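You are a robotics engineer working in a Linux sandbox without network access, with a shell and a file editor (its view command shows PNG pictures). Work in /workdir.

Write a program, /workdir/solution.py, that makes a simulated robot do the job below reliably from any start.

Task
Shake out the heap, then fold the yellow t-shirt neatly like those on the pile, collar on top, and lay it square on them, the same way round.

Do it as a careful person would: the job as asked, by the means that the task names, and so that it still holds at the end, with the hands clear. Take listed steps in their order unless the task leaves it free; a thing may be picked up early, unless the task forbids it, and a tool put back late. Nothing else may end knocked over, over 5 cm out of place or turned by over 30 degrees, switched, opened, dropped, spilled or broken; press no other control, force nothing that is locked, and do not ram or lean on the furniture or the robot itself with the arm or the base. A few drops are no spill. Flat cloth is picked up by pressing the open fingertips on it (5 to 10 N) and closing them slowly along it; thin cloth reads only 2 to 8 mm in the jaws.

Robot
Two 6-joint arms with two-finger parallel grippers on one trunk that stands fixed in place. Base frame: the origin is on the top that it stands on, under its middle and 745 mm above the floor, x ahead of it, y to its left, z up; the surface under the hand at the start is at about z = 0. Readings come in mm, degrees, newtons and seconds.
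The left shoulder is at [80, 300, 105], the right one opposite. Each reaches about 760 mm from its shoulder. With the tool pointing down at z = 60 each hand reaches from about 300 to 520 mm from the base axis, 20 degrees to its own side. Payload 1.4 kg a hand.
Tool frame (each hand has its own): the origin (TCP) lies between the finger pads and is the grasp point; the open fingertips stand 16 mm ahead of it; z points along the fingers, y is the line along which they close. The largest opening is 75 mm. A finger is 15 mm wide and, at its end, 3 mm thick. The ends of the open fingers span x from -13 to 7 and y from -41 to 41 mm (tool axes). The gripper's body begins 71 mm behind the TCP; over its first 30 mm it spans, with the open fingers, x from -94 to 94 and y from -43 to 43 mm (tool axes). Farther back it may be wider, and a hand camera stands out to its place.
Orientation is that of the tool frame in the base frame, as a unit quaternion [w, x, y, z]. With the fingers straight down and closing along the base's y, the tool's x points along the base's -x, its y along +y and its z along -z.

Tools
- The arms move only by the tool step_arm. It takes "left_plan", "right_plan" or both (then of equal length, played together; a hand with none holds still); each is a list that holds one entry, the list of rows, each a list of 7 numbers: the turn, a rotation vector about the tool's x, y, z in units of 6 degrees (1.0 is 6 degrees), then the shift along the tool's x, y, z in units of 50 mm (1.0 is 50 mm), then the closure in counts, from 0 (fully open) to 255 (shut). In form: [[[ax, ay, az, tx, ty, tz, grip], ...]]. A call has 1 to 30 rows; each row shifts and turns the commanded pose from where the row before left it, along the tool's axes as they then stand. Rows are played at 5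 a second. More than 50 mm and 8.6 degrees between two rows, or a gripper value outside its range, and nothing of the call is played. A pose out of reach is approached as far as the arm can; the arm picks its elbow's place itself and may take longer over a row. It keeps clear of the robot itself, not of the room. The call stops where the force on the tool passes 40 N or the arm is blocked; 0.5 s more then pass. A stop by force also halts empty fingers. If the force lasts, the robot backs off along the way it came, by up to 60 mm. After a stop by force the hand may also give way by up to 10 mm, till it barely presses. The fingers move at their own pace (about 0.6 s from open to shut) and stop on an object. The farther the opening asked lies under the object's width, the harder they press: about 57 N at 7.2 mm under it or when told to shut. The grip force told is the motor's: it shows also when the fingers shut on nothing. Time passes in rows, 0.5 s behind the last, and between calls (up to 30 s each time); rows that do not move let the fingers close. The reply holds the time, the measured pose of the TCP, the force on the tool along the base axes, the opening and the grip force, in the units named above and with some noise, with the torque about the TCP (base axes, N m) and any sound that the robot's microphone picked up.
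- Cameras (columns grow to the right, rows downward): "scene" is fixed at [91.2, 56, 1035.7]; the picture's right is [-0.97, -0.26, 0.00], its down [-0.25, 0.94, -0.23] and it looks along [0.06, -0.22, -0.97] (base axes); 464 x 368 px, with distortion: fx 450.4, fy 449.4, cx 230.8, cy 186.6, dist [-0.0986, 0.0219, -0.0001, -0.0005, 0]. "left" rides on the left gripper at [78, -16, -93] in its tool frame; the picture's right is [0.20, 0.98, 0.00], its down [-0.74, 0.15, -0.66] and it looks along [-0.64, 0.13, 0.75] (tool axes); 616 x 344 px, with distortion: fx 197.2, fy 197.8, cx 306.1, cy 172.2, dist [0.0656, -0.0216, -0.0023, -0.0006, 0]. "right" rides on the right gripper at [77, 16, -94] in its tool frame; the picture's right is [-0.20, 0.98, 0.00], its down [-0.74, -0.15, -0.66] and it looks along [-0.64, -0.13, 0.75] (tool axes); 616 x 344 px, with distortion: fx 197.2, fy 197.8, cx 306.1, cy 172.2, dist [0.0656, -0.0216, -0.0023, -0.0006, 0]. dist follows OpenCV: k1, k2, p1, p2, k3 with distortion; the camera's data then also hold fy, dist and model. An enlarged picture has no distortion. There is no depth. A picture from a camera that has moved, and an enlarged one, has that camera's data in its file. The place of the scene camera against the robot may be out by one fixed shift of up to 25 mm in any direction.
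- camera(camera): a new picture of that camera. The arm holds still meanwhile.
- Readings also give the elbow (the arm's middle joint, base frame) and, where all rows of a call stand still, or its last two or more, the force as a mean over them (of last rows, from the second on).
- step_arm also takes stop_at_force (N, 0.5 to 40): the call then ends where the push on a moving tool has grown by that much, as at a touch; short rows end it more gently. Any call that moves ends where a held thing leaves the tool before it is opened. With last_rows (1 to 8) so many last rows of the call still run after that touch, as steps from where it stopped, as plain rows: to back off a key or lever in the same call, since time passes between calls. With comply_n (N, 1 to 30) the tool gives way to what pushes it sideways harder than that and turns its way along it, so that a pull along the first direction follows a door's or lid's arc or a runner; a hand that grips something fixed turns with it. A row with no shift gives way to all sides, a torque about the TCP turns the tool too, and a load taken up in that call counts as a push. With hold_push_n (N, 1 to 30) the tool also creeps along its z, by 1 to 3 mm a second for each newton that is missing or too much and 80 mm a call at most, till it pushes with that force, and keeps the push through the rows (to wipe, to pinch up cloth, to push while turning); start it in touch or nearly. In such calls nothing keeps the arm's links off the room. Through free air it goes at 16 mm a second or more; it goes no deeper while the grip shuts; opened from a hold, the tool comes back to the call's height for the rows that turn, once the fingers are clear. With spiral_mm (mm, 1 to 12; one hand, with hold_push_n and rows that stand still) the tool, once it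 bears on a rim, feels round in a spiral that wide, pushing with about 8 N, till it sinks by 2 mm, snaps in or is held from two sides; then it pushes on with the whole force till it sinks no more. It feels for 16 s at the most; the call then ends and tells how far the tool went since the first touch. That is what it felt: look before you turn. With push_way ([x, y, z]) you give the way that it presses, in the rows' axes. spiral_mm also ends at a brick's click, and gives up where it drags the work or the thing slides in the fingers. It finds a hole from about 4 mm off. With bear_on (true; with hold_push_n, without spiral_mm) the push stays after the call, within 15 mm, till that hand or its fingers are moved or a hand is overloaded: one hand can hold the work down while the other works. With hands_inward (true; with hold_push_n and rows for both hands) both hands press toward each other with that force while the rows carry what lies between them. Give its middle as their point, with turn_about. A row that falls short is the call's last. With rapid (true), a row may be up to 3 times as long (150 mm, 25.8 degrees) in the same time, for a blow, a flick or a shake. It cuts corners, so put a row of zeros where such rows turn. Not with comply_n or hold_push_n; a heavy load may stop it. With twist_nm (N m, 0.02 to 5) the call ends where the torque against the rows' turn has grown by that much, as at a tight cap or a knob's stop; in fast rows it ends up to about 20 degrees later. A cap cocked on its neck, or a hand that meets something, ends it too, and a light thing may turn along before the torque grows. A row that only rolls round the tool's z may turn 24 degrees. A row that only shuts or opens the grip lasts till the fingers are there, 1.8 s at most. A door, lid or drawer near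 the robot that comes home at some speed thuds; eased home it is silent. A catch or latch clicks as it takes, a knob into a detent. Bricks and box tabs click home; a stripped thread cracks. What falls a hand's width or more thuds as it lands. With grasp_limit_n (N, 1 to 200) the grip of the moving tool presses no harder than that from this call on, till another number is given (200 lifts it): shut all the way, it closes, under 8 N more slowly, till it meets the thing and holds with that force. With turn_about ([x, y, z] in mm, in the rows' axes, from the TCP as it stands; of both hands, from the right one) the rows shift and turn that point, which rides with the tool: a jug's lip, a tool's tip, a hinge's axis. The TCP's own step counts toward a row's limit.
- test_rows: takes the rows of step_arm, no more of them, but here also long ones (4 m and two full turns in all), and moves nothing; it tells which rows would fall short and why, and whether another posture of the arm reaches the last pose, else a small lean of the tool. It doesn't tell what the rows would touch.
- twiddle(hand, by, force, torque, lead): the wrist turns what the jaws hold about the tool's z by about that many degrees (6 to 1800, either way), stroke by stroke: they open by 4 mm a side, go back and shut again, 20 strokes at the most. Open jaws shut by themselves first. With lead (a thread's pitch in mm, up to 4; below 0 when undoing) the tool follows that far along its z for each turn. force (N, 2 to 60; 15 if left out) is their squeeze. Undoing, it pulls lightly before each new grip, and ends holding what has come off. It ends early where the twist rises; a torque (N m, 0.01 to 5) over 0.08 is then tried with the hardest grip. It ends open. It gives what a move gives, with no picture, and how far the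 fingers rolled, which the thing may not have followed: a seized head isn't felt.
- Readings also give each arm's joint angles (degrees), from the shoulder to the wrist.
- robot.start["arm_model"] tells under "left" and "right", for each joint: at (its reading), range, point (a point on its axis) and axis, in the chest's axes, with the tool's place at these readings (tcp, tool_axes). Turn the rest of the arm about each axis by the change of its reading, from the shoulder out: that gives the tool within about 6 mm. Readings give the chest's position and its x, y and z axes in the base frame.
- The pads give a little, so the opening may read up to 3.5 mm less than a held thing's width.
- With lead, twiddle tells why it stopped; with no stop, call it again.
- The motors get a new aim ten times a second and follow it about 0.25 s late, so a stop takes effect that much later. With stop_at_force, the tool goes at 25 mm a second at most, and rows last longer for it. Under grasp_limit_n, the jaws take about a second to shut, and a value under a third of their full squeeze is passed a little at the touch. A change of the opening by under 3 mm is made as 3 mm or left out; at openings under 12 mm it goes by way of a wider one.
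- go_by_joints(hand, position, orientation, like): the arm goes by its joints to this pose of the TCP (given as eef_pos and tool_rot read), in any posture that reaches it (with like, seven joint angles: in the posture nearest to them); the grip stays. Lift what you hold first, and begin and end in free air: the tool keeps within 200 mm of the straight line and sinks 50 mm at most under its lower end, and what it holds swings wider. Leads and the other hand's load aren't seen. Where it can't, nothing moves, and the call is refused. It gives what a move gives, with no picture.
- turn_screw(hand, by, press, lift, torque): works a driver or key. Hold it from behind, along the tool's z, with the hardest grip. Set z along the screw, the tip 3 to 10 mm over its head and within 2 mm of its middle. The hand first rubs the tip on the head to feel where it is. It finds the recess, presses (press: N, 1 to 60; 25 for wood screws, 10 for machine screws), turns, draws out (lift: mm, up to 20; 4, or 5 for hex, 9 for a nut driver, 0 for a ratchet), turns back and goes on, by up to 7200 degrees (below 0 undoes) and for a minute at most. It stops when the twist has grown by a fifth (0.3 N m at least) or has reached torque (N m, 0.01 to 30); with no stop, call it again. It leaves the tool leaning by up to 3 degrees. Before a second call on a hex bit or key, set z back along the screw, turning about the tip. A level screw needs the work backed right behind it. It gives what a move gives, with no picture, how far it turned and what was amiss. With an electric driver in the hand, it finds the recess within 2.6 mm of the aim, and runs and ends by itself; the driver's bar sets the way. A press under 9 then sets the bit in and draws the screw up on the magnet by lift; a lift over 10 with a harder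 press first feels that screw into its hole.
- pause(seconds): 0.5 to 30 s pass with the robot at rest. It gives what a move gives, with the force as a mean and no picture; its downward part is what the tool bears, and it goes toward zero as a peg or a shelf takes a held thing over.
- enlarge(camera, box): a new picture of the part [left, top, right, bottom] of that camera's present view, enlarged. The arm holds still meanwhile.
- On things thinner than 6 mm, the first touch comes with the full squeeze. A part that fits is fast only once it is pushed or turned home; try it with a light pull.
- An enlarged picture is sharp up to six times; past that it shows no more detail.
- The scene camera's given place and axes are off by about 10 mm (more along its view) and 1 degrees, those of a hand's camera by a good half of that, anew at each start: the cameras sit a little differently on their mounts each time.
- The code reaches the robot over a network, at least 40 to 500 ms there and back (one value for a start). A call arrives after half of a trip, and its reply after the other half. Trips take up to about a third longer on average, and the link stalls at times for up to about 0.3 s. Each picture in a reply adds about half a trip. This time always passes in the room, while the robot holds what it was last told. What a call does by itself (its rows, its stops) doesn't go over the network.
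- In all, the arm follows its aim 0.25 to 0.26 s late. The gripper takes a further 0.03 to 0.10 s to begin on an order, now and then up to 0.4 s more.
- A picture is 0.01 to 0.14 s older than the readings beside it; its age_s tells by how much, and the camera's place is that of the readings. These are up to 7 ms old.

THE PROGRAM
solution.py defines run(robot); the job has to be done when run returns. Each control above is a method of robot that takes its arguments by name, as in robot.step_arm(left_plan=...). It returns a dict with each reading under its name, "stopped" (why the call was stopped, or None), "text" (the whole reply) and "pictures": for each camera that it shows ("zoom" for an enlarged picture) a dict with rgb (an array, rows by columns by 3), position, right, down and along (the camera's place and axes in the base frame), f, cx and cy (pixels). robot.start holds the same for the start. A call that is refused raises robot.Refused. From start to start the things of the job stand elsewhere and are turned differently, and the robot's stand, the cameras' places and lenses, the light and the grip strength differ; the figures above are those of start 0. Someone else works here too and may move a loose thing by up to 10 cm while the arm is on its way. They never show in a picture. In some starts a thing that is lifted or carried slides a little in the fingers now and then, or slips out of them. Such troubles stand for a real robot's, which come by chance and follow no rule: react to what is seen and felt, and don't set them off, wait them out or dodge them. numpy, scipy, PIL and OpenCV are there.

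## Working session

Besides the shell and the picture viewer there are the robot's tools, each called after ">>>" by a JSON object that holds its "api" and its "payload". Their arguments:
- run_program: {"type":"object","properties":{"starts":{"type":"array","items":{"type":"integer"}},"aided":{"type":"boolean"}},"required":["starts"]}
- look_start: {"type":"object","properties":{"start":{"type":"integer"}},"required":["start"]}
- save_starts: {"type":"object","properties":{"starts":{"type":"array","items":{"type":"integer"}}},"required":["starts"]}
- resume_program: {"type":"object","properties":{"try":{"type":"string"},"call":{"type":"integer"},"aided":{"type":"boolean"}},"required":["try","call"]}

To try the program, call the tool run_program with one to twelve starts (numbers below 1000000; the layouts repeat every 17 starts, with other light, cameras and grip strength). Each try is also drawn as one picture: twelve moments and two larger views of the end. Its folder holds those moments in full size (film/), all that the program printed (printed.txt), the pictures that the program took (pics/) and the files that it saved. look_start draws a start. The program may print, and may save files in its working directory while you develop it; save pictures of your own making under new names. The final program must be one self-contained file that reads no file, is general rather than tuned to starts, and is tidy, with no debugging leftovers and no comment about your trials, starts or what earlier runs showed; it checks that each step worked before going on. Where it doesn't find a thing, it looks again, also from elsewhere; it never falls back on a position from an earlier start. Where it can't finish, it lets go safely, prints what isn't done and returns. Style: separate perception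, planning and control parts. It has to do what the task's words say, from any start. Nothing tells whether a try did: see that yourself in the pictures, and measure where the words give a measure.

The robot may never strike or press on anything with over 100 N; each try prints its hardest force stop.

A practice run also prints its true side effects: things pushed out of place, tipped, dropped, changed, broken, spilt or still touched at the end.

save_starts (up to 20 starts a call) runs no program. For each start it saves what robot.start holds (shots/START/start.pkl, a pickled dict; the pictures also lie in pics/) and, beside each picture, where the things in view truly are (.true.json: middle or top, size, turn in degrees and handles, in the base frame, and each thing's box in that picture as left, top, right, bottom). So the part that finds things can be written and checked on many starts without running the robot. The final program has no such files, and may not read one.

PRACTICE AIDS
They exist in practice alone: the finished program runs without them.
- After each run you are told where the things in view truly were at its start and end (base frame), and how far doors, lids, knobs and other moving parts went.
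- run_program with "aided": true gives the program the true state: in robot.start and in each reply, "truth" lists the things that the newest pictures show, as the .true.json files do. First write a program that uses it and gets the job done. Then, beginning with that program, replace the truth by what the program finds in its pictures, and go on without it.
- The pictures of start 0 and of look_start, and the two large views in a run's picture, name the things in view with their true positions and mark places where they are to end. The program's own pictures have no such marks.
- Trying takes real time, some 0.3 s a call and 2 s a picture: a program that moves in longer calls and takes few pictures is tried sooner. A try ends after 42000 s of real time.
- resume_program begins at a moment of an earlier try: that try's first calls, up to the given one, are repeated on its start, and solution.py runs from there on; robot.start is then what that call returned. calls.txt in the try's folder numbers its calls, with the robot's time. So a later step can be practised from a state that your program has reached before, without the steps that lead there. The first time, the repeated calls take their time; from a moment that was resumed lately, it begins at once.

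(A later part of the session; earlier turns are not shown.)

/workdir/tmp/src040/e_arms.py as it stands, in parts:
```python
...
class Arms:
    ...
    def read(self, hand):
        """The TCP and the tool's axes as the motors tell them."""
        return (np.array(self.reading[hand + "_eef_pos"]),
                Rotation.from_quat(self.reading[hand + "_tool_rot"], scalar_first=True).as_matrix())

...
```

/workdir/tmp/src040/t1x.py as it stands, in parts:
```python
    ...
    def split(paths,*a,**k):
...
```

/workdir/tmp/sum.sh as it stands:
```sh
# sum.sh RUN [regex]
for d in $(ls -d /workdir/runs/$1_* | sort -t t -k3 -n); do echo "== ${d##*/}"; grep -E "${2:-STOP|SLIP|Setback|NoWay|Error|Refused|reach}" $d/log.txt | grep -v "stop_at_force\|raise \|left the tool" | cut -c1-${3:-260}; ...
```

>>> {"api": "run_program", "payload": {"starts": [187,188,189,190,191,192,193,194,196,197,199,203], "aided": true}}

```text
start 187: the program ran to its end; ended at 552 s after 349 calls; force stops 1, the hardest at 54 N; side effects: shirt board was pushed out of place; picture: runs/040_start187/film.png
truly, at the start (base frame, mm): yellow t-shirt middle [237.0, -42.0, 28.0], its own corners (two of the hem, then the upper outer ends) [[299.0, -62.0, 2.0], [273.0, 26.0, 2.0], [243.0, 54.0, 1.0], [279.0, -126.0, 1.0]], the middle of its top edge [137.0, -19.0, 2.0], 21% lying open; folded pink t-shirt middle [345.0, -627.0, 39.0], turned 105.0 degrees; folded green t-shirt middle [335.0, -640.0, 18.0], turned 102.0 degrees; shirt board middle [341.0, -633.0, 4.0], turned 103.0 degrees
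truly, at the end (base frame, mm): yellow t-shirt middle [418.0, -629.0, 65.0], its own corners (two of the hem, then the upper outer ends) [[347.0, -739.0, 51.0], [353.0, -594.0, 53.0], [409.0, -660.0, 59.0], [339.0, -619.0, 53.0]], the middle of its top edge [292.0, -630.0, 48.0], 30% lying open; folded pink t-shirt middle [412.0, -622.0, 39.0], turned 107.0 degrees; folded green t-shirt middle [403.0, -634.0, 18.0], turned 105.0 degrees; shirt board middle [410.0, -628.0, 4.0], turned 104.0 degrees

start 188: the program ran to its end; ended at 136 s after 73 calls; force stops 1, the hardest at 47 N; side effects: none; picture: runs/040_start188/film.png
truly, at the start (base frame, mm): yellow t-shirt middle [217.0, -106.0, 28.0], its own corners (two of the hem, then the upper outer ends) [[277.0, -133.0, 2.0], [261.0, -42.0, 2.0], [234.0, -11.0, 1.0], [250.0, -194.0, 1.0]], the middle of its top edge [121.0, -72.0, 2.0], 21% lying open; folded pink t-shirt middle [385.0, -597.0, 39.0], turned 109.0 degrees; folded green t-shirt middle [376.0, -607.0, 18.0], turned 106.0 degrees; shirt board middle [382.0, -603.0, 4.0], turned 108.0 degrees
truly, at the end (base frame, mm): yellow t-shirt middle [372.0, -25.0, 4.0], its own corners (two of the hem, then the upper outer ends) [[151.0, -173.0, 12.0], [189.0, 118.0, 17.0], [496.0, 212.0, 10.0], [432.0, -242.0, 1.0]], the middle of its top edge [571.0, -30.0, 2.0], 95% lying open; folded pink t-shirt middle [385.0, -597.0, 39.0], turned 109.0 degrees; folded green t-shirt middle [376.0, -607.0, 18.0], turned 106.0 degrees; shirt board middle [382.0, -603.0, 4.0], turned 108.0 degrees

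start 189: the program ran to its end; ended at 546 s after 390 calls; force stops 0; side effects: none; picture: runs/040_start189/film.png
truly, at the start (base frame, mm): yellow t-shirt middle [227.0, -41.0, 28.0], its own corners (two of the hem, then the upper outer ends) [[288.0, -63.0, 2.0], [266.0, 26.0, 2.0], [237.0, 55.0, 1.0], [265.0, -126.0, 1.0]], the middle of its top edge [128.0, -13.0, 2.0], 21% lying open; folded pink t-shirt middle [316.0, -535.0, 39.0], turned 67.0 degrees; folded green t-shirt middle [307.0, -540.0, 18.0], turned 65.0 degrees; shirt board middle [310.0, -538.0, 4.0], turned 66.0 degrees
truly, at the end (base frame, mm): yellow t-shirt middle [320.0, -537.0, 69.0], its own corners (two of the hem, then the upper outer ends) [[223.0, -541.0, 66.0], [284.0, -467.0, 54.0], [264.0, -553.0, 78.0], [266.0, -515.0, 69.0]], the middle of its top edge [208.0, -493.0, 51.0], 26% lying open; folded pink t-shirt middle [298.0, -530.0, 39.0], turned 70.0 degrees; folded green t-shirt middle [288.0, -534.0, 18.0], turned 67.0 degrees; shirt board middle [291.0, -535.0, 4.0], turned 68.0 degrees

start 190: the program ran to its end; ended at 522 s after 384 calls; force stops 1, the hardest at 40 N; side effects: none; picture: runs/040_start190/film.png
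truly, at the start (base frame, mm): yellow t-shirt middle [270.0, 39.0, 28.0], its own corners (two of the hem, then the upper outer ends) [[205.0, 37.0, 2.0], [259.0, -38.0, 2.0], [296.0, -54.0, 1.0], [203.0, 104.0, 1.0]], the middle of its top edge [372.0, 50.0, 2.0], 20% lying open; shirt board middle [100.0, 540.0, 4.0], turned -93.0 degrees
truly, at the end (base frame, mm): yellow t-shirt middle [83.0, 536.0, 65.0], its own corners (two of the hem, then the upper outer ends) [[164.0, 644.0, 47.0], [152.0, 507.0, 65.0], [114.0, 538.0, 55.0], [139.0, 488.0, 75.0]], the middle of its top edge [178.0, 524.0, 51.0], 26% lying open

start 191: the program ran to its end; ended at 515 s after 377 calls; force stops 0; side effects: none; picture: runs/040_start191/film.png
truly, at the start (base frame, mm): yellow t-shirt middle [233.0, 14.0, 28.0], its own corners (two of the hem, then the upper outer ends) [[169.0, 4.0, 2.0], [231.0, -64.0, 2.0], [270.0, -76.0, 1.0], [159.0, 70.0, 1.0]], the middle of its top edge [333.0, 36.0, 2.0], 21% lying open; folded pink t-shirt middle [76.0, 579.0, 39.0], turned -92.0 degrees; folded green t-shirt middle [86.0, 580.0, 18.0], turned -95.0 degrees; shirt board middle [81.0, 583.0, 4.0], turned -93.0 degrees
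truly, at the end (base frame, mm): yellow t-shirt middle [60.0, 564.0, 62.0], its own corners (two of the hem, then the upper outer ends) [[135.0, 677.0, 50.0], [152.0, 480.0, 60.0], [134.0, 606.0, 60.0], [113.0, 527.0, 60.0]], the middle of its top edge [162.0, 577.0, 56.0], 28% lying open

start 192: the program ran to its end; ended at 442 s after 330 calls; force stops 1, the hardest at 40 N; side effects: none; picture: runs/040_start192/film.png
truly, at the start (base frame, mm): yellow t-shirt middle [187.0, 80.0, 28.0], its own corners (two of the hem, then the upper outer ends) [[245.0, 50.0, 2.0], [234.0, 142.0, 2.0], [209.0, 174.0, 1.0], [214.0, -9.0, 1.0]], the middle of its top edge [93.0, 120.0, 2.0], 21% lying open; folded pink t-shirt middle [309.0, -489.0, 39.0], turned 89.0 degrees; folded green t-shirt middle [299.0, -491.0, 18.0], turned 86.0 degrees; shirt board middle [303.0, -493.0, 4.0], turned 88.0 degrees
truly, at the end (base frame, mm): yellow t-shirt middle [335.0, -477.0, 63.0], its own corners (two of the hem, then the upper outer ends) [[248.0, -538.0, 55.0], [234.0, -433.0, 56.0], [271.0, -482.0, 67.0], [295.0, -455.0, 71.0]], the middle of its top edge [223.0, -488.0, 51.0], 28% lying open; folded pink t-shirt middle [318.0, -482.0, 39.0], turned 88.0 degrees; folded green t-shirt middle [308.0, -484.0, 18.0], turned 86.0 degrees; shirt board middle [312.0, -489.0, 4.0], turned 87.0 degrees

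start 193: the program ran to its end; ended at 587 s after 364 calls; force stops 0; side effects: none; picture: runs/040_start193/film.png
truly, at the start (base frame, mm): yellow t-shirt middle [320.0, 35.0, 28.0], its own corners (two of the hem, then the upper outer ends) [[264.0, 70.0, 2.0], [267.0, -22.0, 2.0], [288.0, -57.0, 1.0], [301.0, 126.0, 1.0]], the middle of its top edge [410.0, -14.0, 2.0], 20% lying open; folded pink t-shirt middle [183.0, 564.0, 39.0], turned -59.0 degrees; folded green t-shirt middle [188.0, 569.0, 18.0], turned -61.0 degrees; shirt board middle [185.0, 571.0, 4.0], turned -60.0 degrees
truly, at the end (base frame, mm): yellow t-shirt middle [180.0, 573.0, 63.0], its own corners (two of the hem, then the upper outer ends) [[233.0, 668.0, 55.0], [297.0, 572.0, 56.0], [171.0, 631.0, 65.0], [268.0, 576.0, 65.0]], the middle of its top edge [271.0, 631.0, 51.0], 27% lying open; folded pink t-shirt middle [182.0, 573.0, 39.0], turned -56.0 degrees; shirt board middle [187.0, 568.0, 4.0], turned -60.0 degrees; folded green t-shirt middle [185.0, 576.0, 18.0], turned -59.0 degrees

start 194: the program ran to its end; ended at 563 s after 359 calls; force stops 1, the hardest at 41 N; side effects: none; picture: runs/040_start194/film.png
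truly, at the start (base frame, mm): yellow t-shirt middle [325.0, 90.0, 28.0], its own corners (two of the hem, then the upper outer ends) [[260.0, 91.0, 2.0], [309.0, 14.0, 2.0], [346.0, -5.0, 1.0], [262.0, 158.0, 1.0]], the middle of its top edge [427.0, 94.0, 2.0], 21% lying open; folded pink t-shirt middle [172.0, 663.0, 39.0], turned -69.0 degrees; folded green t-shirt middle [181.0, 672.0, 18.0], turned -72.0 degrees; shirt board middle [175.0, 670.0, 4.0], turned -70.0 degrees
truly, at the end (base frame, mm): yellow t-shirt middle [168.0, 656.0, 65.0], its own corners (two of the hem, then the upper outer ends) [[220.0, 756.0, 53.0], [273.0, 634.0, 59.0], [205.0, 695.0, 57.0], [240.0, 665.0, 61.0]], the middle of its top edge [254.0, 695.0, 51.0], 26% lying open

start 196: the program ran to its end; ended at 529 s after 325 calls; force stops 1, the hardest at 40 N; side effects: shirt board was pushed out of place; picture: runs/040_start196/film.png
truly, at the start (base frame, mm): yellow t-shirt middle [258.0, 33.0, 28.0], its own corners (two of the hem, then the upper outer ends) [[205.0, 72.0, 2.0], [202.0, -20.0, 2.0], [222.0, -56.0, 1.0], [245.0, 126.0, 1.0]], the middle of its top edge [345.0, -20.0, 2.0], 21% lying open
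truly, at the end (base frame, mm): yellow t-shirt middle [300.0, 538.0, 64.0], its own corners (two of the hem, then the upper outer ends) [[383.0, 639.0, 49.0], [400.0, 491.0, 56.0], [353.0, 577.0, 71.0], [363.0, 501.0, 69.0]], the middle of its top edge [398.0, 553.0, 51.0], 27% lying open; folded pink t-shirt middle [311.0, 536.0, 39.0], turned -82.0 degrees; folded green t-shirt middle [325.0, 533.0, 18.0], turned -86.0 degrees; shirt board middle [315.0, 535.0, 4.0], turned -85.0 degrees

start 197: the program ran to its end; ended at 554 s after 432 calls; force stops 1, the hardest at 44 N; side effects: none; picture: runs/040_start197/film.png
truly, at the start (base frame, mm): yellow t-shirt middle [233.0, 32.0, 28.0], its own corners (two of the hem, then the upper outer ends) [[170.0, 49.0, 2.0], [199.0, -38.0, 2.0], [230.0, -65.0, 1.0], [188.0, 114.0, 1.0]], the middle of its top edge [333.0, 12.0, 2.0], 20% lying open; folded pink t-shirt middle [96.0, 604.0, 39.0], turned -92.0 degrees; folded green t-shirt middle [106.0, 605.0, 18.0], turned -94.0 degrees; shirt board middle [101.0, 608.0, 4.0], turned -93.0 degrees
truly, at the end (base frame, mm): yellow t-shirt middle [91.0, 599.0, 62.0], its own corners (two of the hem, then the upper outer ends) [[190.0, 688.0, 60.0], [183.0, 518.0, 54.0], [151.0, 633.0, 55.0], [165.0, 578.0, 59.0]], the middle of its top edge [196.0, 612.0, 51.0], 27% lying open

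start 199: the program ran to its end; ended at 425 s after 327 calls; force stops 0; side effects: none; picture: runs/040_start199/film.png
truly, at the start (base frame, mm): yellow t-shirt middle [169.0, 35.0, 28.0], its own corners (two of the hem, then the upper outer ends) [[227.0, 5.0, 2.0], [216.0, 96.0, 2.0], [192.0, 129.0, 1.0], [196.0, -54.0, 1.0]], the middle of its top edge [75.0, 75.0, 2.0], 20% lying open; folded pink t-shirt middle [333.0, -559.0, 39.0], turned 84.0 degrees; folded green t-shirt middle [323.0, -557.0, 18.0], turned 81.0 degrees; shirt board middle [327.0, -563.0, 4.0], turned 83.0 degrees
truly, at the end (base frame, mm): yellow t-shirt middle [350.0, -571.0, 66.0], its own corners (two of the hem, then the upper outer ends) [[250.0, -606.0, 55.0], [287.0, -506.0, 67.0], [300.0, -558.0, 68.0], [302.0, -530.0, 79.0]], the middle of its top edge [240.0, -525.0, 51.0], 27% lying open; folded pink t-shirt middle [325.0, -566.0, 39.0], turned 83.0 degrees; folded green t-shirt middle [315.0, -561.0, 18.0], turned 81.0 degrees; shirt board middle [320.0, -560.0, 4.0], turned 82.0 degrees

start 203: the program ran to its end; ended at 539 s after 357 calls; force stops 0; side effects: none; picture: runs/040_start203/film.png
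truly, at the start (base frame, mm): yellow t-shirt middle [342.0, 52.0, 28.0], its own corners (two of the hem, then the upper outer ends) [[277.0, 62.0, 2.0], [316.0, -21.0, 2.0], [350.0, -44.0, 1.0], [288.0, 128.0, 1.0]], the middle of its top edge [443.0, 44.0, 2.0], 20% lying open; folded green t-shirt middle [159.0, 575.0, 18.0], turned -98.0 degrees; shirt board middle [154.0, 582.0, 4.0], turned -97.0 degrees
truly, at the end (base frame, mm): yellow t-shirt middle [152.0, 570.0, 65.0], its own corners (two of the hem, then the upper outer ends) [[240.0, 668.0, 48.0], [218.0, 511.0, 67.0], [202.0, 617.0, 64.0], [210.0, 526.0, 76.0]], the middle of its top edge [254.0, 570.0, 51.0], 28% lying open; folded pink t-shirt middle [159.0, 570.0, 39.0], turned -89.0 degrees; shirt board middle [170.0, 555.0, 4.0], turned -91.0 degrees; folded green t-shirt middle [170.0, 570.0, 18.0], turned -93.0 degrees
```

```bash
cd /workdir/tmp; python p7.py 040; cat brief.sh; bash brief.sh 040 | cut -c1-260
```

```text
040 187 R fold  18 collar  17 right   8 left  14 size [264. 212.]
040 189 R fold   8 collar  -1 right  17 left  -2 size [236. 204.]
040 192 R fold  10 collar   7 right  12 left  14 size [246. 215.]
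040 199 R fold  21 collar  -7 right   5 left   3 size [243. 197.]
040 190 L fold   4 collar  -5 right   7 left  10 size [227. 205.]
040 191 L fold  -2 collar -10 right  16 left  13 size [217. 218.]
040 193 L fold  -6 collar   5 right   7 left   3 size [229. 199.]
040 194 L fold  -4 collar  -9 right  11 left  15 size [216. 215.]
040 196 L fold  -0 collar -19 right  10 left  12 size [210. 211.]
040 197 L fold   0 collar  -9 right  20 left  15 size [220. 224.]
040 203 L fold  -0 collar  -1 right  10 left  14 size [228. 213.]
# brief.sh RUN : compact stage summary
bash /workdir/tmp/sum.sh $1 '# (located|span|pinched|Missed|Setback|one by|margins)' 100 | sed -e 's/# //; s/pinched //; s/Scoop/S/; s/Grip/G/; s/located/LOC/; s/span \([0-9]*\)\.[0-9]*/span \1/; s/left/L/; s/right/R/; s/\(gap [0-9.]*\) .*/\1;/; s/ lag//; s/gap /g/; s/\[(.*//; s/\(LOC [a-z]* \[[^]]*\] [-0-9.]* [0-9.]*\) [0-9.]*/\1 |/' | tr '\n' ' ' | sed -e 's/== /\n== /g' | tr -s ' '; echo

== 040_start187 L G 42 -1.9 g2.9; R G 42 -5.0 g2.1; span 428 LOC cuff [519.6 -40.5] -179.8 0.8 | LOC cuff [521.4 -41.7] 179.0 0.99 | L S 37 -0.6 g2.7; R S 37 13.6 g2.1; span 315 LOC hem [170.5 -4.5] 2.2 0.78 | LOC hem [169.8 -4.7] 2.3 0.79 | R S 38 7.1 g1.9; L
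== 040_start188 L G 42 -6.0 g1.9; R G 42 -3.8 g1.9; span 458 LOC cuff [508.2 -41.1] -179.1 0.72 | L S 37 9.9 g2.7; R S 37 6.6 g3.1; span 317 Setback stopped in row 4 (L hand): the force on the tool passed its limit at 47 N (the readings 
== 040_start189 L G 42 -5.4 g3.1; R G 42 -4.3 g2.0; span 459 LOC cuff [488.2 -27.9] -167.9 0.84 | LOC cuff [482.3 -30.2] -169.4 0.97 | L S 37 4.7 g3.1; R S 37 4.5 g3.1; span 308 LOC hem [160.7 0.3] -4.9 0.92 | LOC hem [160.1 0.5] -5.1 0.92 | R S 38 0.9 g2.0; L
== 040_start190 L G 42 -7.1 g1.9; R G 42 -5.5 g2.6; span 473 LOC cuff [504.8 50.5] -176.8 0.75 | LOC cuff [503.1 56.1] -174.7 0.97 | L S 37 7.2 g2.7; R S 37 7.0 g2.1; span 307 LOC hem [152.4 20.2] 1.3 0.98 | LOC hem [149.3 17.6] 1.7 0.98 | L S 32 0.8 g1.8; R G
== 040_start191 L G 42 -8.6 g2.6; R G 42 -3.1 g1.9; span 452 LOC cuff [495.5 89.5] -173.1 0.61 | LOC cuff [500.9 83. ] -173.7 0.94 | L S 37 7.2 g5.2; R S 37 3.6 g3.0; span 314 LOC hem [161.1 3.5] 3.0 0.98 | LOC hem [160.6 3.6] 3.0 0.96 | L S 32 3.2 g2.2; R G 4
== 040_start192 L G 42 -3.2 g2.9; R G 42 -1.8 g2.7; span 417 LOC cuff [509.2 -35. ] 179.8 0.81 | LOC cuff [507.5 -41.6] 177.9 0.99 | L S 37 -1.1 g3.4; R S 37 11.2 g2.0; span 312 LOC hem [175.8 -1.9] 1.7 0.71 | LOC hem [176.4 -3.6] 1.8 0.71 | R S 38 0.5 g2.0; L
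== 040_start193 L G 42 -9.7 g2.3; R G 42 -5.8 g3.1; span 428 LOC cuff [503.9 47.8] -175.8 0.7 | LOC cuff [503.7 59.5] -175.9 0.94 | L S 37 9.2 g2.5; R S 37 1.2 g2.1; span 308 LOC hem [167.3 19.3] -1.9 0.99 | LOC hem [166.1 19.1] -1.5 0.99 | L S 32 -8.4 g2.3; R
== 040_start194 L G 42 -9.1 g1.9; R G 42 -7.8 g3.4; span 473 LOC cuff [489.6 48.9] 179.4 0.58 | LOC cuff [484. 57.2] 179.9 0.94 | L S 37 3.3 g2.3; R S 37 4.5 g2.5; span 310 LOC hem [166.6 3.2] 2.1 0.95 | LOC hem [165.9 2.8] 2.4 0.95 | L S 32 -0.1 g2.1; R G 42 
== 040_start196 L G 42 -8.2 g2.3; R G 42 -0.8 g2.0; span 435 LOC cuff [515.8 65.7] -173.4 0.69 | LOC cuff [513.6 63.8] -174.4 0.91 | L S 37 9.7 g2.2; R S 37 3.3 g2.0; span 311 LOC hem [175.1 7.4] 2.9 0.96 | LOC hem [174.2 7.4] 3.0 0.96 | L S 32 -6.4 g1.8; R G 
== 040_start197 L G 42 -7.7 g2.0; R G 42 -1.7 g2.0; span 408 LOC cuff [522.5 60.2] -173.0 0.81 | LOC cuff [523.1 62.8] -173.3 0.95 | L S 37 13.9 g2.0; R S 37 0.7 g1.7; span 308 LOC hem [172.6 5.5] -2.4 0.63 | LOC hem [168.1 5.5] -2.0 0.61 | L S 32 -9.3 g2.4; R
== 040_start199 L G 42 -3.5 g2.9; R G 42 -4.2 g2.1; span 419 LOC cuff [513.5 -28.5] -179.9 0.76 | LOC cuff [510.1 -33.8] 177.7 0.98 | L S 37 1.1 g2.3; R S 37 10.4 g1.8; span 314 LOC hem [171.6 6.9] -3.4 0.7 | LOC hem [173. 5.8] -3.4 0.69 | R S 38 5.5 g1.8; L S
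== 040_start203 L G 42 -12.1 g2.9; R G 42 -7.7 g2.6; span 453 LOC cuff [504.3 77. ] -176.4 0.76 | LOC cuff [500.8 72.2] -175.7 0.97 | L S 37 9.8 g2.5; R S 37 2.6 g3.0; span 307 LOC hem [173.9 -1.1] 1.4 0.85 | LOC hem [175. 0.1] 1.9 0.84 | L S 32 -6.0 g2.3; R G
```

View /workdir/tmp/a.png

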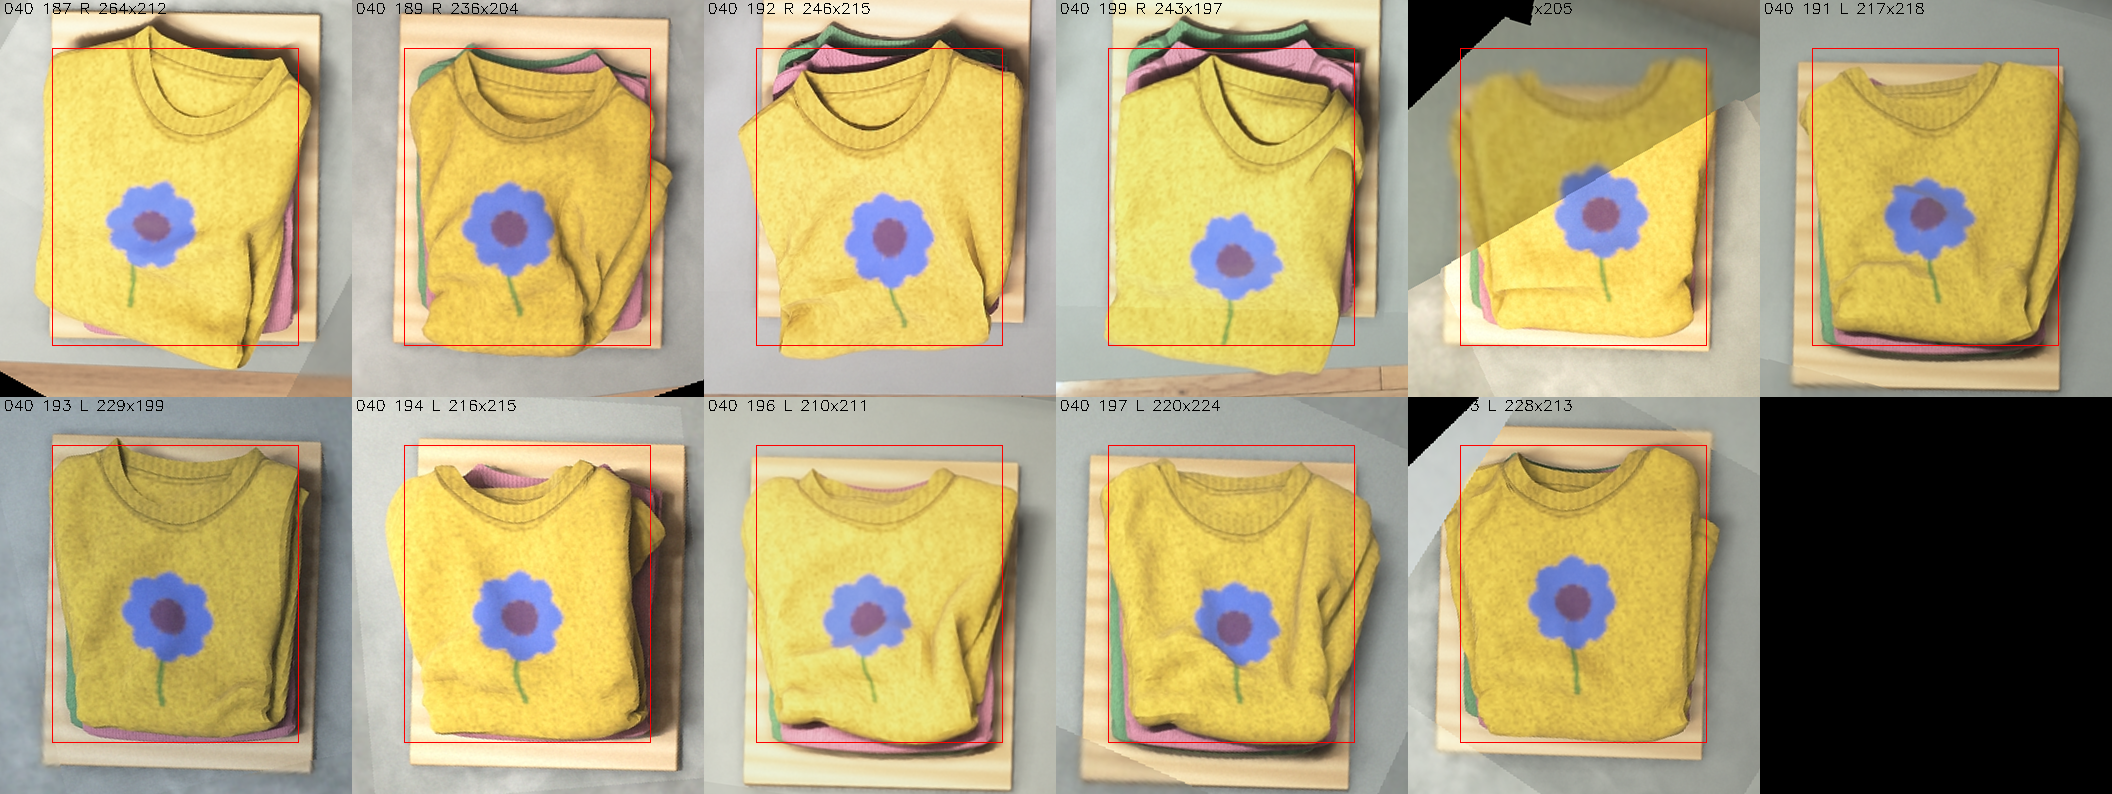

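```bash
cd /workdir/tmp; for s in 187 188 190 192 194 196 197; do echo "== $s"; grep -n -B3 "STOP.*force on the tool passed" ../runs/040_start$s/log.txt | grep -v "TRUE" | cut -c1-250 | grep -v "stop_at_force"; done; grep -l leant ../runs/040*/log.txt
```

```text
== 187
368-302 step_arm real=3257 t=481.2 right_plan=7 rapid=True | r [340.5, -129.6, 95.9] F=[-1, 0, 2] gap=0.0
369:303 step_arm real=3267 t=482.7 right_plan=4 rapid=True | r [337.4, -152.0, 24.5] F=[0, 0, 1] gap=0.0 STOP stopped in row 4 (right hand): the force on the tool passed its limit at 54 N (the reading
== 188
85-70 step_arm real=787 t=130.7 left_plan=19 right_plan=19 rapid=True | l [211.2, 155.5, 20.7] F=[-1, 0, 7] gap=2.5 | r [176.7, -157.2, 20.0] F=[2, 1, 15] gap=2.7
86-71 step_arm real=805 t=131.9 left_plan=3 right_plan=3 | l [186.2, 155.3, 20.4] F=[2, 0, 2] gap=50.6 | r [152.8, -159.0, 20.6] F=[2, 0, 5] gap=50.8
87-# opened 48 [2.5, 2.7]
88:72 step_arm real=820 t=133.1 left_plan=4 right_plan=4 rapid=True | l [190.7, 158.5, 23.6] F=[1, 5, 19] gap=50.2 | r [135.9, -157.6, 24.2] F=[0, 2, 1] gap=50.6 STOP stopped in row 4 (left hand): the force on the tool passed its limit at 47 N (the r
== 190
290-# goal [413.7 134.8] 18.876993267651713
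291-244 step_arm real=1819 t=326.7 left_plan=3 rapid=True | l [100.1, 541.9, 134.8] F=[0, -1, 1] gap=75.0
292-245 step_arm real=1820 t=327.9 left_plan=3 | l [98.3, 542.0, 73.2] F=[0, 0, 1] gap=75.0
293:246 step_arm real=1822 t=329.1 left_plan=24 hold_push_n=25.0 | l [97.6, 541.4, 65.9] F=[-1, 0, 2] gap=75.0 STOP stopped in row 4 (left hand): the force on the tool passed its limit at 40 N (the readings
== 192
306-# goal [ 365.  -224.7] 179.68558830139753
307-249 step_arm real=2156 t=335.3 right_plan=8 rapid=True | r [303.9, -494.1, 131.6] F=[-2, 3, -1] gap=74.3
308-250 step_arm real=2157 t=336.5 right_plan=3 | r [306.2, -495.7, 70.9] F=[0, 0, 1] gap=74.3
309:251 step_arm real=2162 t=339.3 right_plan=24 hold_push_n=25.0 | r [306.1, -495.8, 60.5] F=[0, -1, 5] gap=74.3 STOP stopped in row 10 (right hand): the force on the tool passed its limit at 40 N (the readin
== 194
420-# part [268.7 454.8  -1.6] [ 3.5 -6.9 10.4]
421-335 step_arm real=3109 t=527.7 left_plan=5 hold_push_n=5.0 | l [258.6, 518.8, 19.4] F=[3, 0, 0] gap=0.0
422-# part [232.2 521.3   2.9] [ 2.8 -0.3  0.3]
423:336 step_arm real=3132 t=529.5 left_plan=5 hold_push_n=8.37761417172466 | l [249.1, 540.4, 18.4] F=[1, 0, 4] gap=0.0 STOP stopped in row 5 (left hand): the force on the tool passed its limit at 41 N (the readings
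== 196
383-# part [399.4 278.   -1.1] [ 1.4 -6.1  5.9]
384-311 step_arm real=3058 t=505.4 left_plan=5 hold_push_n=5.0 | l [377.6, 346.2, 18.5] F=[3, -3, -1] gap=0.0
385-# part [378.9 352.    3.6] [ 3.  -2.9 -1. ]
386:312 step_arm real=3084 t=507.3 left_plan=4 hold_push_n=8.92698249346543 | l [368.9, 368.6, 16.0] F=[-2, 0, 0] gap=0.0 STOP stopped in row 4 (left hand): the force on the tool passed its limit at 40 N (the readings
== 197
56-53 step_arm real=70 t=79.6 left_plan=20 right_plan=20 rapid=True | l [150.2, 98.7, 75.5] F=[0, 0, 1] gap=42.5 | r [236.0, -70.6, 75.3] F=[-2, -1, 0] gap=42.5
58-# take {'left': array([ 144.5,  103.7,   16.8, -103.4,   -2.8,  -11.7]), 'right': array([230.1, -75.7,  16.5, -15.4, -30.8,   8.5])} {'left': array([ 549.4,  219.6,  453.6, -112.3,   86.1,  -28.1]), 'right': array([549.6,  33.6, 455.7, -39.7, 103.
59:55 step_arm real=91 t=81.8 left_plan=4 right_plan=4 | l [150.0, 100.4, 25.4] F=[-3, 0, 22] gap=42.2 | r [230.3, -67.9, 26.0] F=[0, 0, 1] gap=42.5 STOP stopped in row 4 (left hand): the force on the tool passed its limit at 44 N (the readings
```

```bash
cd /workdir/tmp; cat q1.py | head -30; python q1.py 040 187,189,192,199
```

```text
# q1.py RUN starts(s or s:k for the k-th top) : strip, packet (mirrored), held, top; collar up
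from lm import *
sc=float(sys.argv[3]) if len(sys.argv)>3 else 1.1; rows=[]
def cut(d,f,F,mirror,label,pts=(),u0=170):
    t=load(d+'/'+f); U,W=np.meshgrid(np.arange(470,u0,-1/sc),np.arange(135,-135,-1/sc)*(-1 if mirror else 1),indexing='ij')
    P=(F.place(np.stack([U,W],-1))-MAP_ORIGIN).astype(np.float32); im=cv2.remap(t.rgb[...,::-1].copy(),P[...,1],P[...,0],cv2.INTER_CUBIC)
    px=lambda q:(int((135-q[1]*(-1 if mirror else 1))*sc),int((470-q[0])*sc))
    for v in (94.5,-94.5): cv2.line(im,px((470,v)),px((u0,v)),(0,0,255),1)
    for q,n in zip(pts,'hiABN'): cv2.putText(im,n,tuple(np.add(px(F.local(np.array(q[:2]))),(-4,4)).tolist()),0,.5,(160,0,0),1)
    cv2.putText(im,label,(3,13),0,.5,(0,0,0),1); return im
def frame_of(line,shape):
    a,b=shape-shape.mean(0),line-line.mean(0); ang=np.degrees(np.arctan2((a[:,0]*b[:,1]-a[:,1]*b[:,0]).sum(),(a*b).sum())); return Frame(line.mean(0),ang,shape.mean(0))
for s in sys.argv[2].split(','):
    s,k=(s+':0').split(':')[:2]; run=sys.argv[1]
    if '/' in s: run,s=s.split('/')
    d=f'/workdir/runs/{run}_start{s}'; M=stream(d+'/maps.pkl'); M=M[:[i for i,m in enumerate(M) if m[0][8:-4]=='top'][int(k)]+1]; last=lambda *n:[m for m in M if m[0][8:-4] in n][-1]
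    Y=lambda m:(lambda y:y['own_corners']+[y['neck']])([t for t in m[3] if 'yellow' in t['name']][0]) if m[3] else ()
    h,tp,st=last('half'),last('top'),last('side','tuck'); c=Cloth([load(d+'/'+h[0])])
    Fh=max((match(c,FOLDED,Frame(c.centre,a,FOLDED_MIDDLE),20,20) for a in (0,-90)),key=lambda r:r[1]*(abs(wrap(r[0].heading+(90 if side_of(int(s))>0 else 0)))<30))[0]; Fp=frame_of(tp[2][1],PILED)
    rows.append(np.vstack([cut(d,st[0],Fh,True,s+' strip (mirrored)',Y(st),-25),cut(d,h[0],Fh,True,'packet (mirrored)',Y(h)),cut(d,last('p5')[0],Fp,False,'held'),cut(d,tp[0],Fp,False,'top',Y(tp))]))
cv2.imwrite('a.png',np.hstack(rows))
```

View /workdir/tmp/a.png

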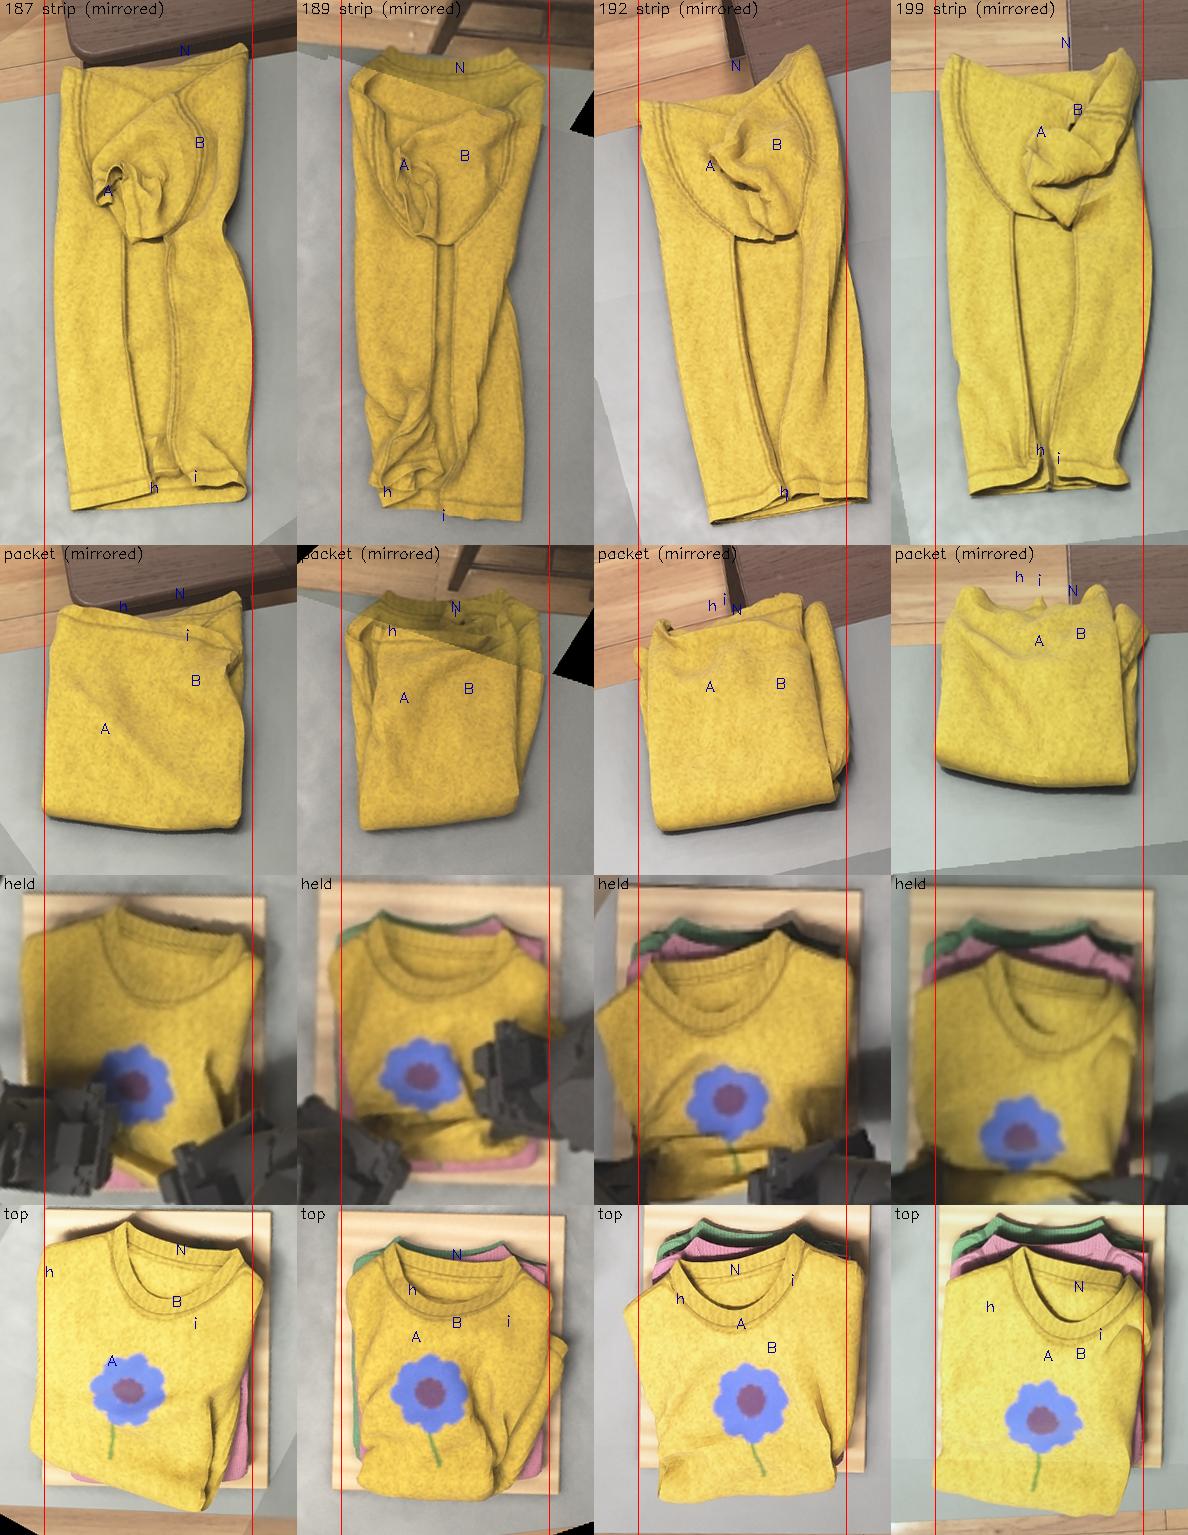

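```bash
cd /workdir/tmp; for r in 038 040; do for d in ../runs/${r}_start*; do s=${d##*start}; python - <<EOF
s=$s
if s%17 not in (3,4,6,7,9,10,14,16):
    L=open('$d/log.txt').read().split('\n'); print('$r',s,' | '.join(' '.join(l.split()[2:-1]) if 'located' in l else 'op'+l.split()[2] for l in L if l.startswith(('# located','# opened')) and 'cuff' not in l))
EOF
done; done; sed -n 88p ../runs/040_start188/log.txt | cut -c150-700; grep -h "^# pinched.*Scoop 4[58]" ../runs/040*/log.txt -H | sed 's/.*start//; s/.log.txt:# pinched//' | awk '{k=$1; if(k!=p) printf "\n%s ",k; p=k; printf "%s%s g%s lag%s | ",substr($2,1,1),$4,$8,$6}'
```

```text
038 172 op20 | op8 | hem [153.8 -3.5] -0.2 0.74 | hem [151.8 -3.2] -0.2 0.74 | op38 | side [142.4 2.4] -1.3 0.95 | op38 | side [130. -6.2] 0.4 0.9 | op38 | tuck [127.9 -4.2] -1.0 0.94 | op8 | half [127.9 1.5] -1.9 0.79 | op48 | half [136.2 -65.3] 10.6 0.9 | op48
038 178 op48 | op20 | hem [162.4 -7.6] 1.7 1.0 | hem [161.1 -9. ] 2.1 1.0 | op38 | side [157.7 -6.9] 1.4 0.96 | op38 | side [147. -8.7] 2.8 0.99 | op48 | half [154.8 -21.4] 4.4 0.98 | op48
038 181 op48 | op48 | hem [135.4 -8.5] -0.5 0.61 | hem [133.1 -5. ] -0.5 1.0 | op34 | hem [137.1 -5.4] -6.3 0.84 | op38 | side [130.6 -5.3] -6.2 0.73 | op38 | side [120. -6.8] -6.0 0.79 | op38 | tuck [117.4 -14.8] -3.1 0.89 | op48 | half [132.8 16.9] -9.2 0.79 | op48
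038 185 op48 | op48 | hem [144.9 -5.8] 1.2 0.96 | hem [145.4 -6.4] 1.6 0.96 | op38 | side [141.6 -7.8] 1.6 0.95 | op38 | side [131.7 -16.1] 4.6 0.84 | op48 | half [137.5 -1.6] 1.5 0.96 | op38 | half [140.6 -34. ] 6.0 0.74 | op48
040 187 op34 | op34 | hem [170.5 -4.5] 2.2 0.78 | hem [169.8 -4.7] 2.3 0.79 | op38 | side [166.5 -4.2] 0.9 0.83 | op38 | side [158.1 -28.3] 5.8 0.66 | op38 | tuck [146.6 -64. ] 10.8 0.65 | op48 | half [156.5 -62. ] 10.4 0.76 | op48
040 188 op48 | op48
040 189 op48 | op34 | hem [160.7 0.3] -4.9 0.92 | hem [160.1 0.5] -5.1 0.92 | op38 | side [154.9 7.4] -6.9 0.95 | op38 | side [140.9 8.2] -6.1 0.8 | op48 | half [144.2 10.4] -6.5 0.83 | op48
040 192 op48 | op34 | hem [175.8 -1.9] 1.7 0.71 | hem [176.4 -3.6] 1.8 0.71 | op38 | side [171.5 -2.8] 0.8 0.64 | op38 | side [161.7 -23.2] 4.5 0.72 | op38 | tuck [167.6 -35.2] 6.8 0.87 | op48 | half [177.1 -78.1] 14.7 0.65 | op48
040 199 op48 | op34 | hem [171.6 6.9] -3.4 0.7 | hem [173. 5.8] -3.4 0.69 | op38 | side [172.8 8.8] -3.7 0.61 | op38 | side [164.8 -13.1] -0.8 0.52 | op38 | tuck [168.8 -34.5] 1.6 0.68 | op48 | half [191.7 -69.9] 8.5 0.66 | op48
 gap=50.6 STOP stopped in row 4 (left hand): the force on the tool passed its limit at 47 N (the readings

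187 l45 g4.6 lag2.0 | r45 g4.0 lag-14.5 | r48 g6.7 lag-6.9 | l48 g7.3 lag-1.4 | 
189 l45 g3.1 lag-3.7 | r45 g4.3 lag-2.2 | r48 g7.0 lag-5.8 | l48 g3.1 lag-3.2 | l48 g6.6 lag-4.3 | 
190 l48 g7.0 lag-6.3 | r48 g5.8 lag-2.6 | 
191 l48 g6.3 lag-4.6 | r48 g5.9 lag-6.0 | 
192 l45 g4.3 lag0.1 | r45 g3.8 lag-3.1 | r48 g7.8 lag-6.1 | l48 g8.3 lag-9.7 | 
193 l48 g7.1 lag-8.1 | r48 g6.1 lag2.7 | 
194 l48 g6.9 lag-7.8 | r48 g8.4 lag-3.2 | 
196 l48 g7.0 lag-7.9 | r48 g6.5 lag2.7 | 
197 l48 g7.1 lag-8.4 | r48 g6.5 lag-3.0 | 
199 l45 g4.2 lag2.9 | r45 g4.2 lag-13.7 | r48 g7.5 lag-5.8 | l48 g6.5 lag1.7 | 
203 l48 g6.6 lag-7.8 | r48 g7.5 lag1.8 | 
```

```bash
cd /workdir/tmp; python q1.py 040 190,191,193,194,196,197,203 0.95
```

```text
(no output)
```

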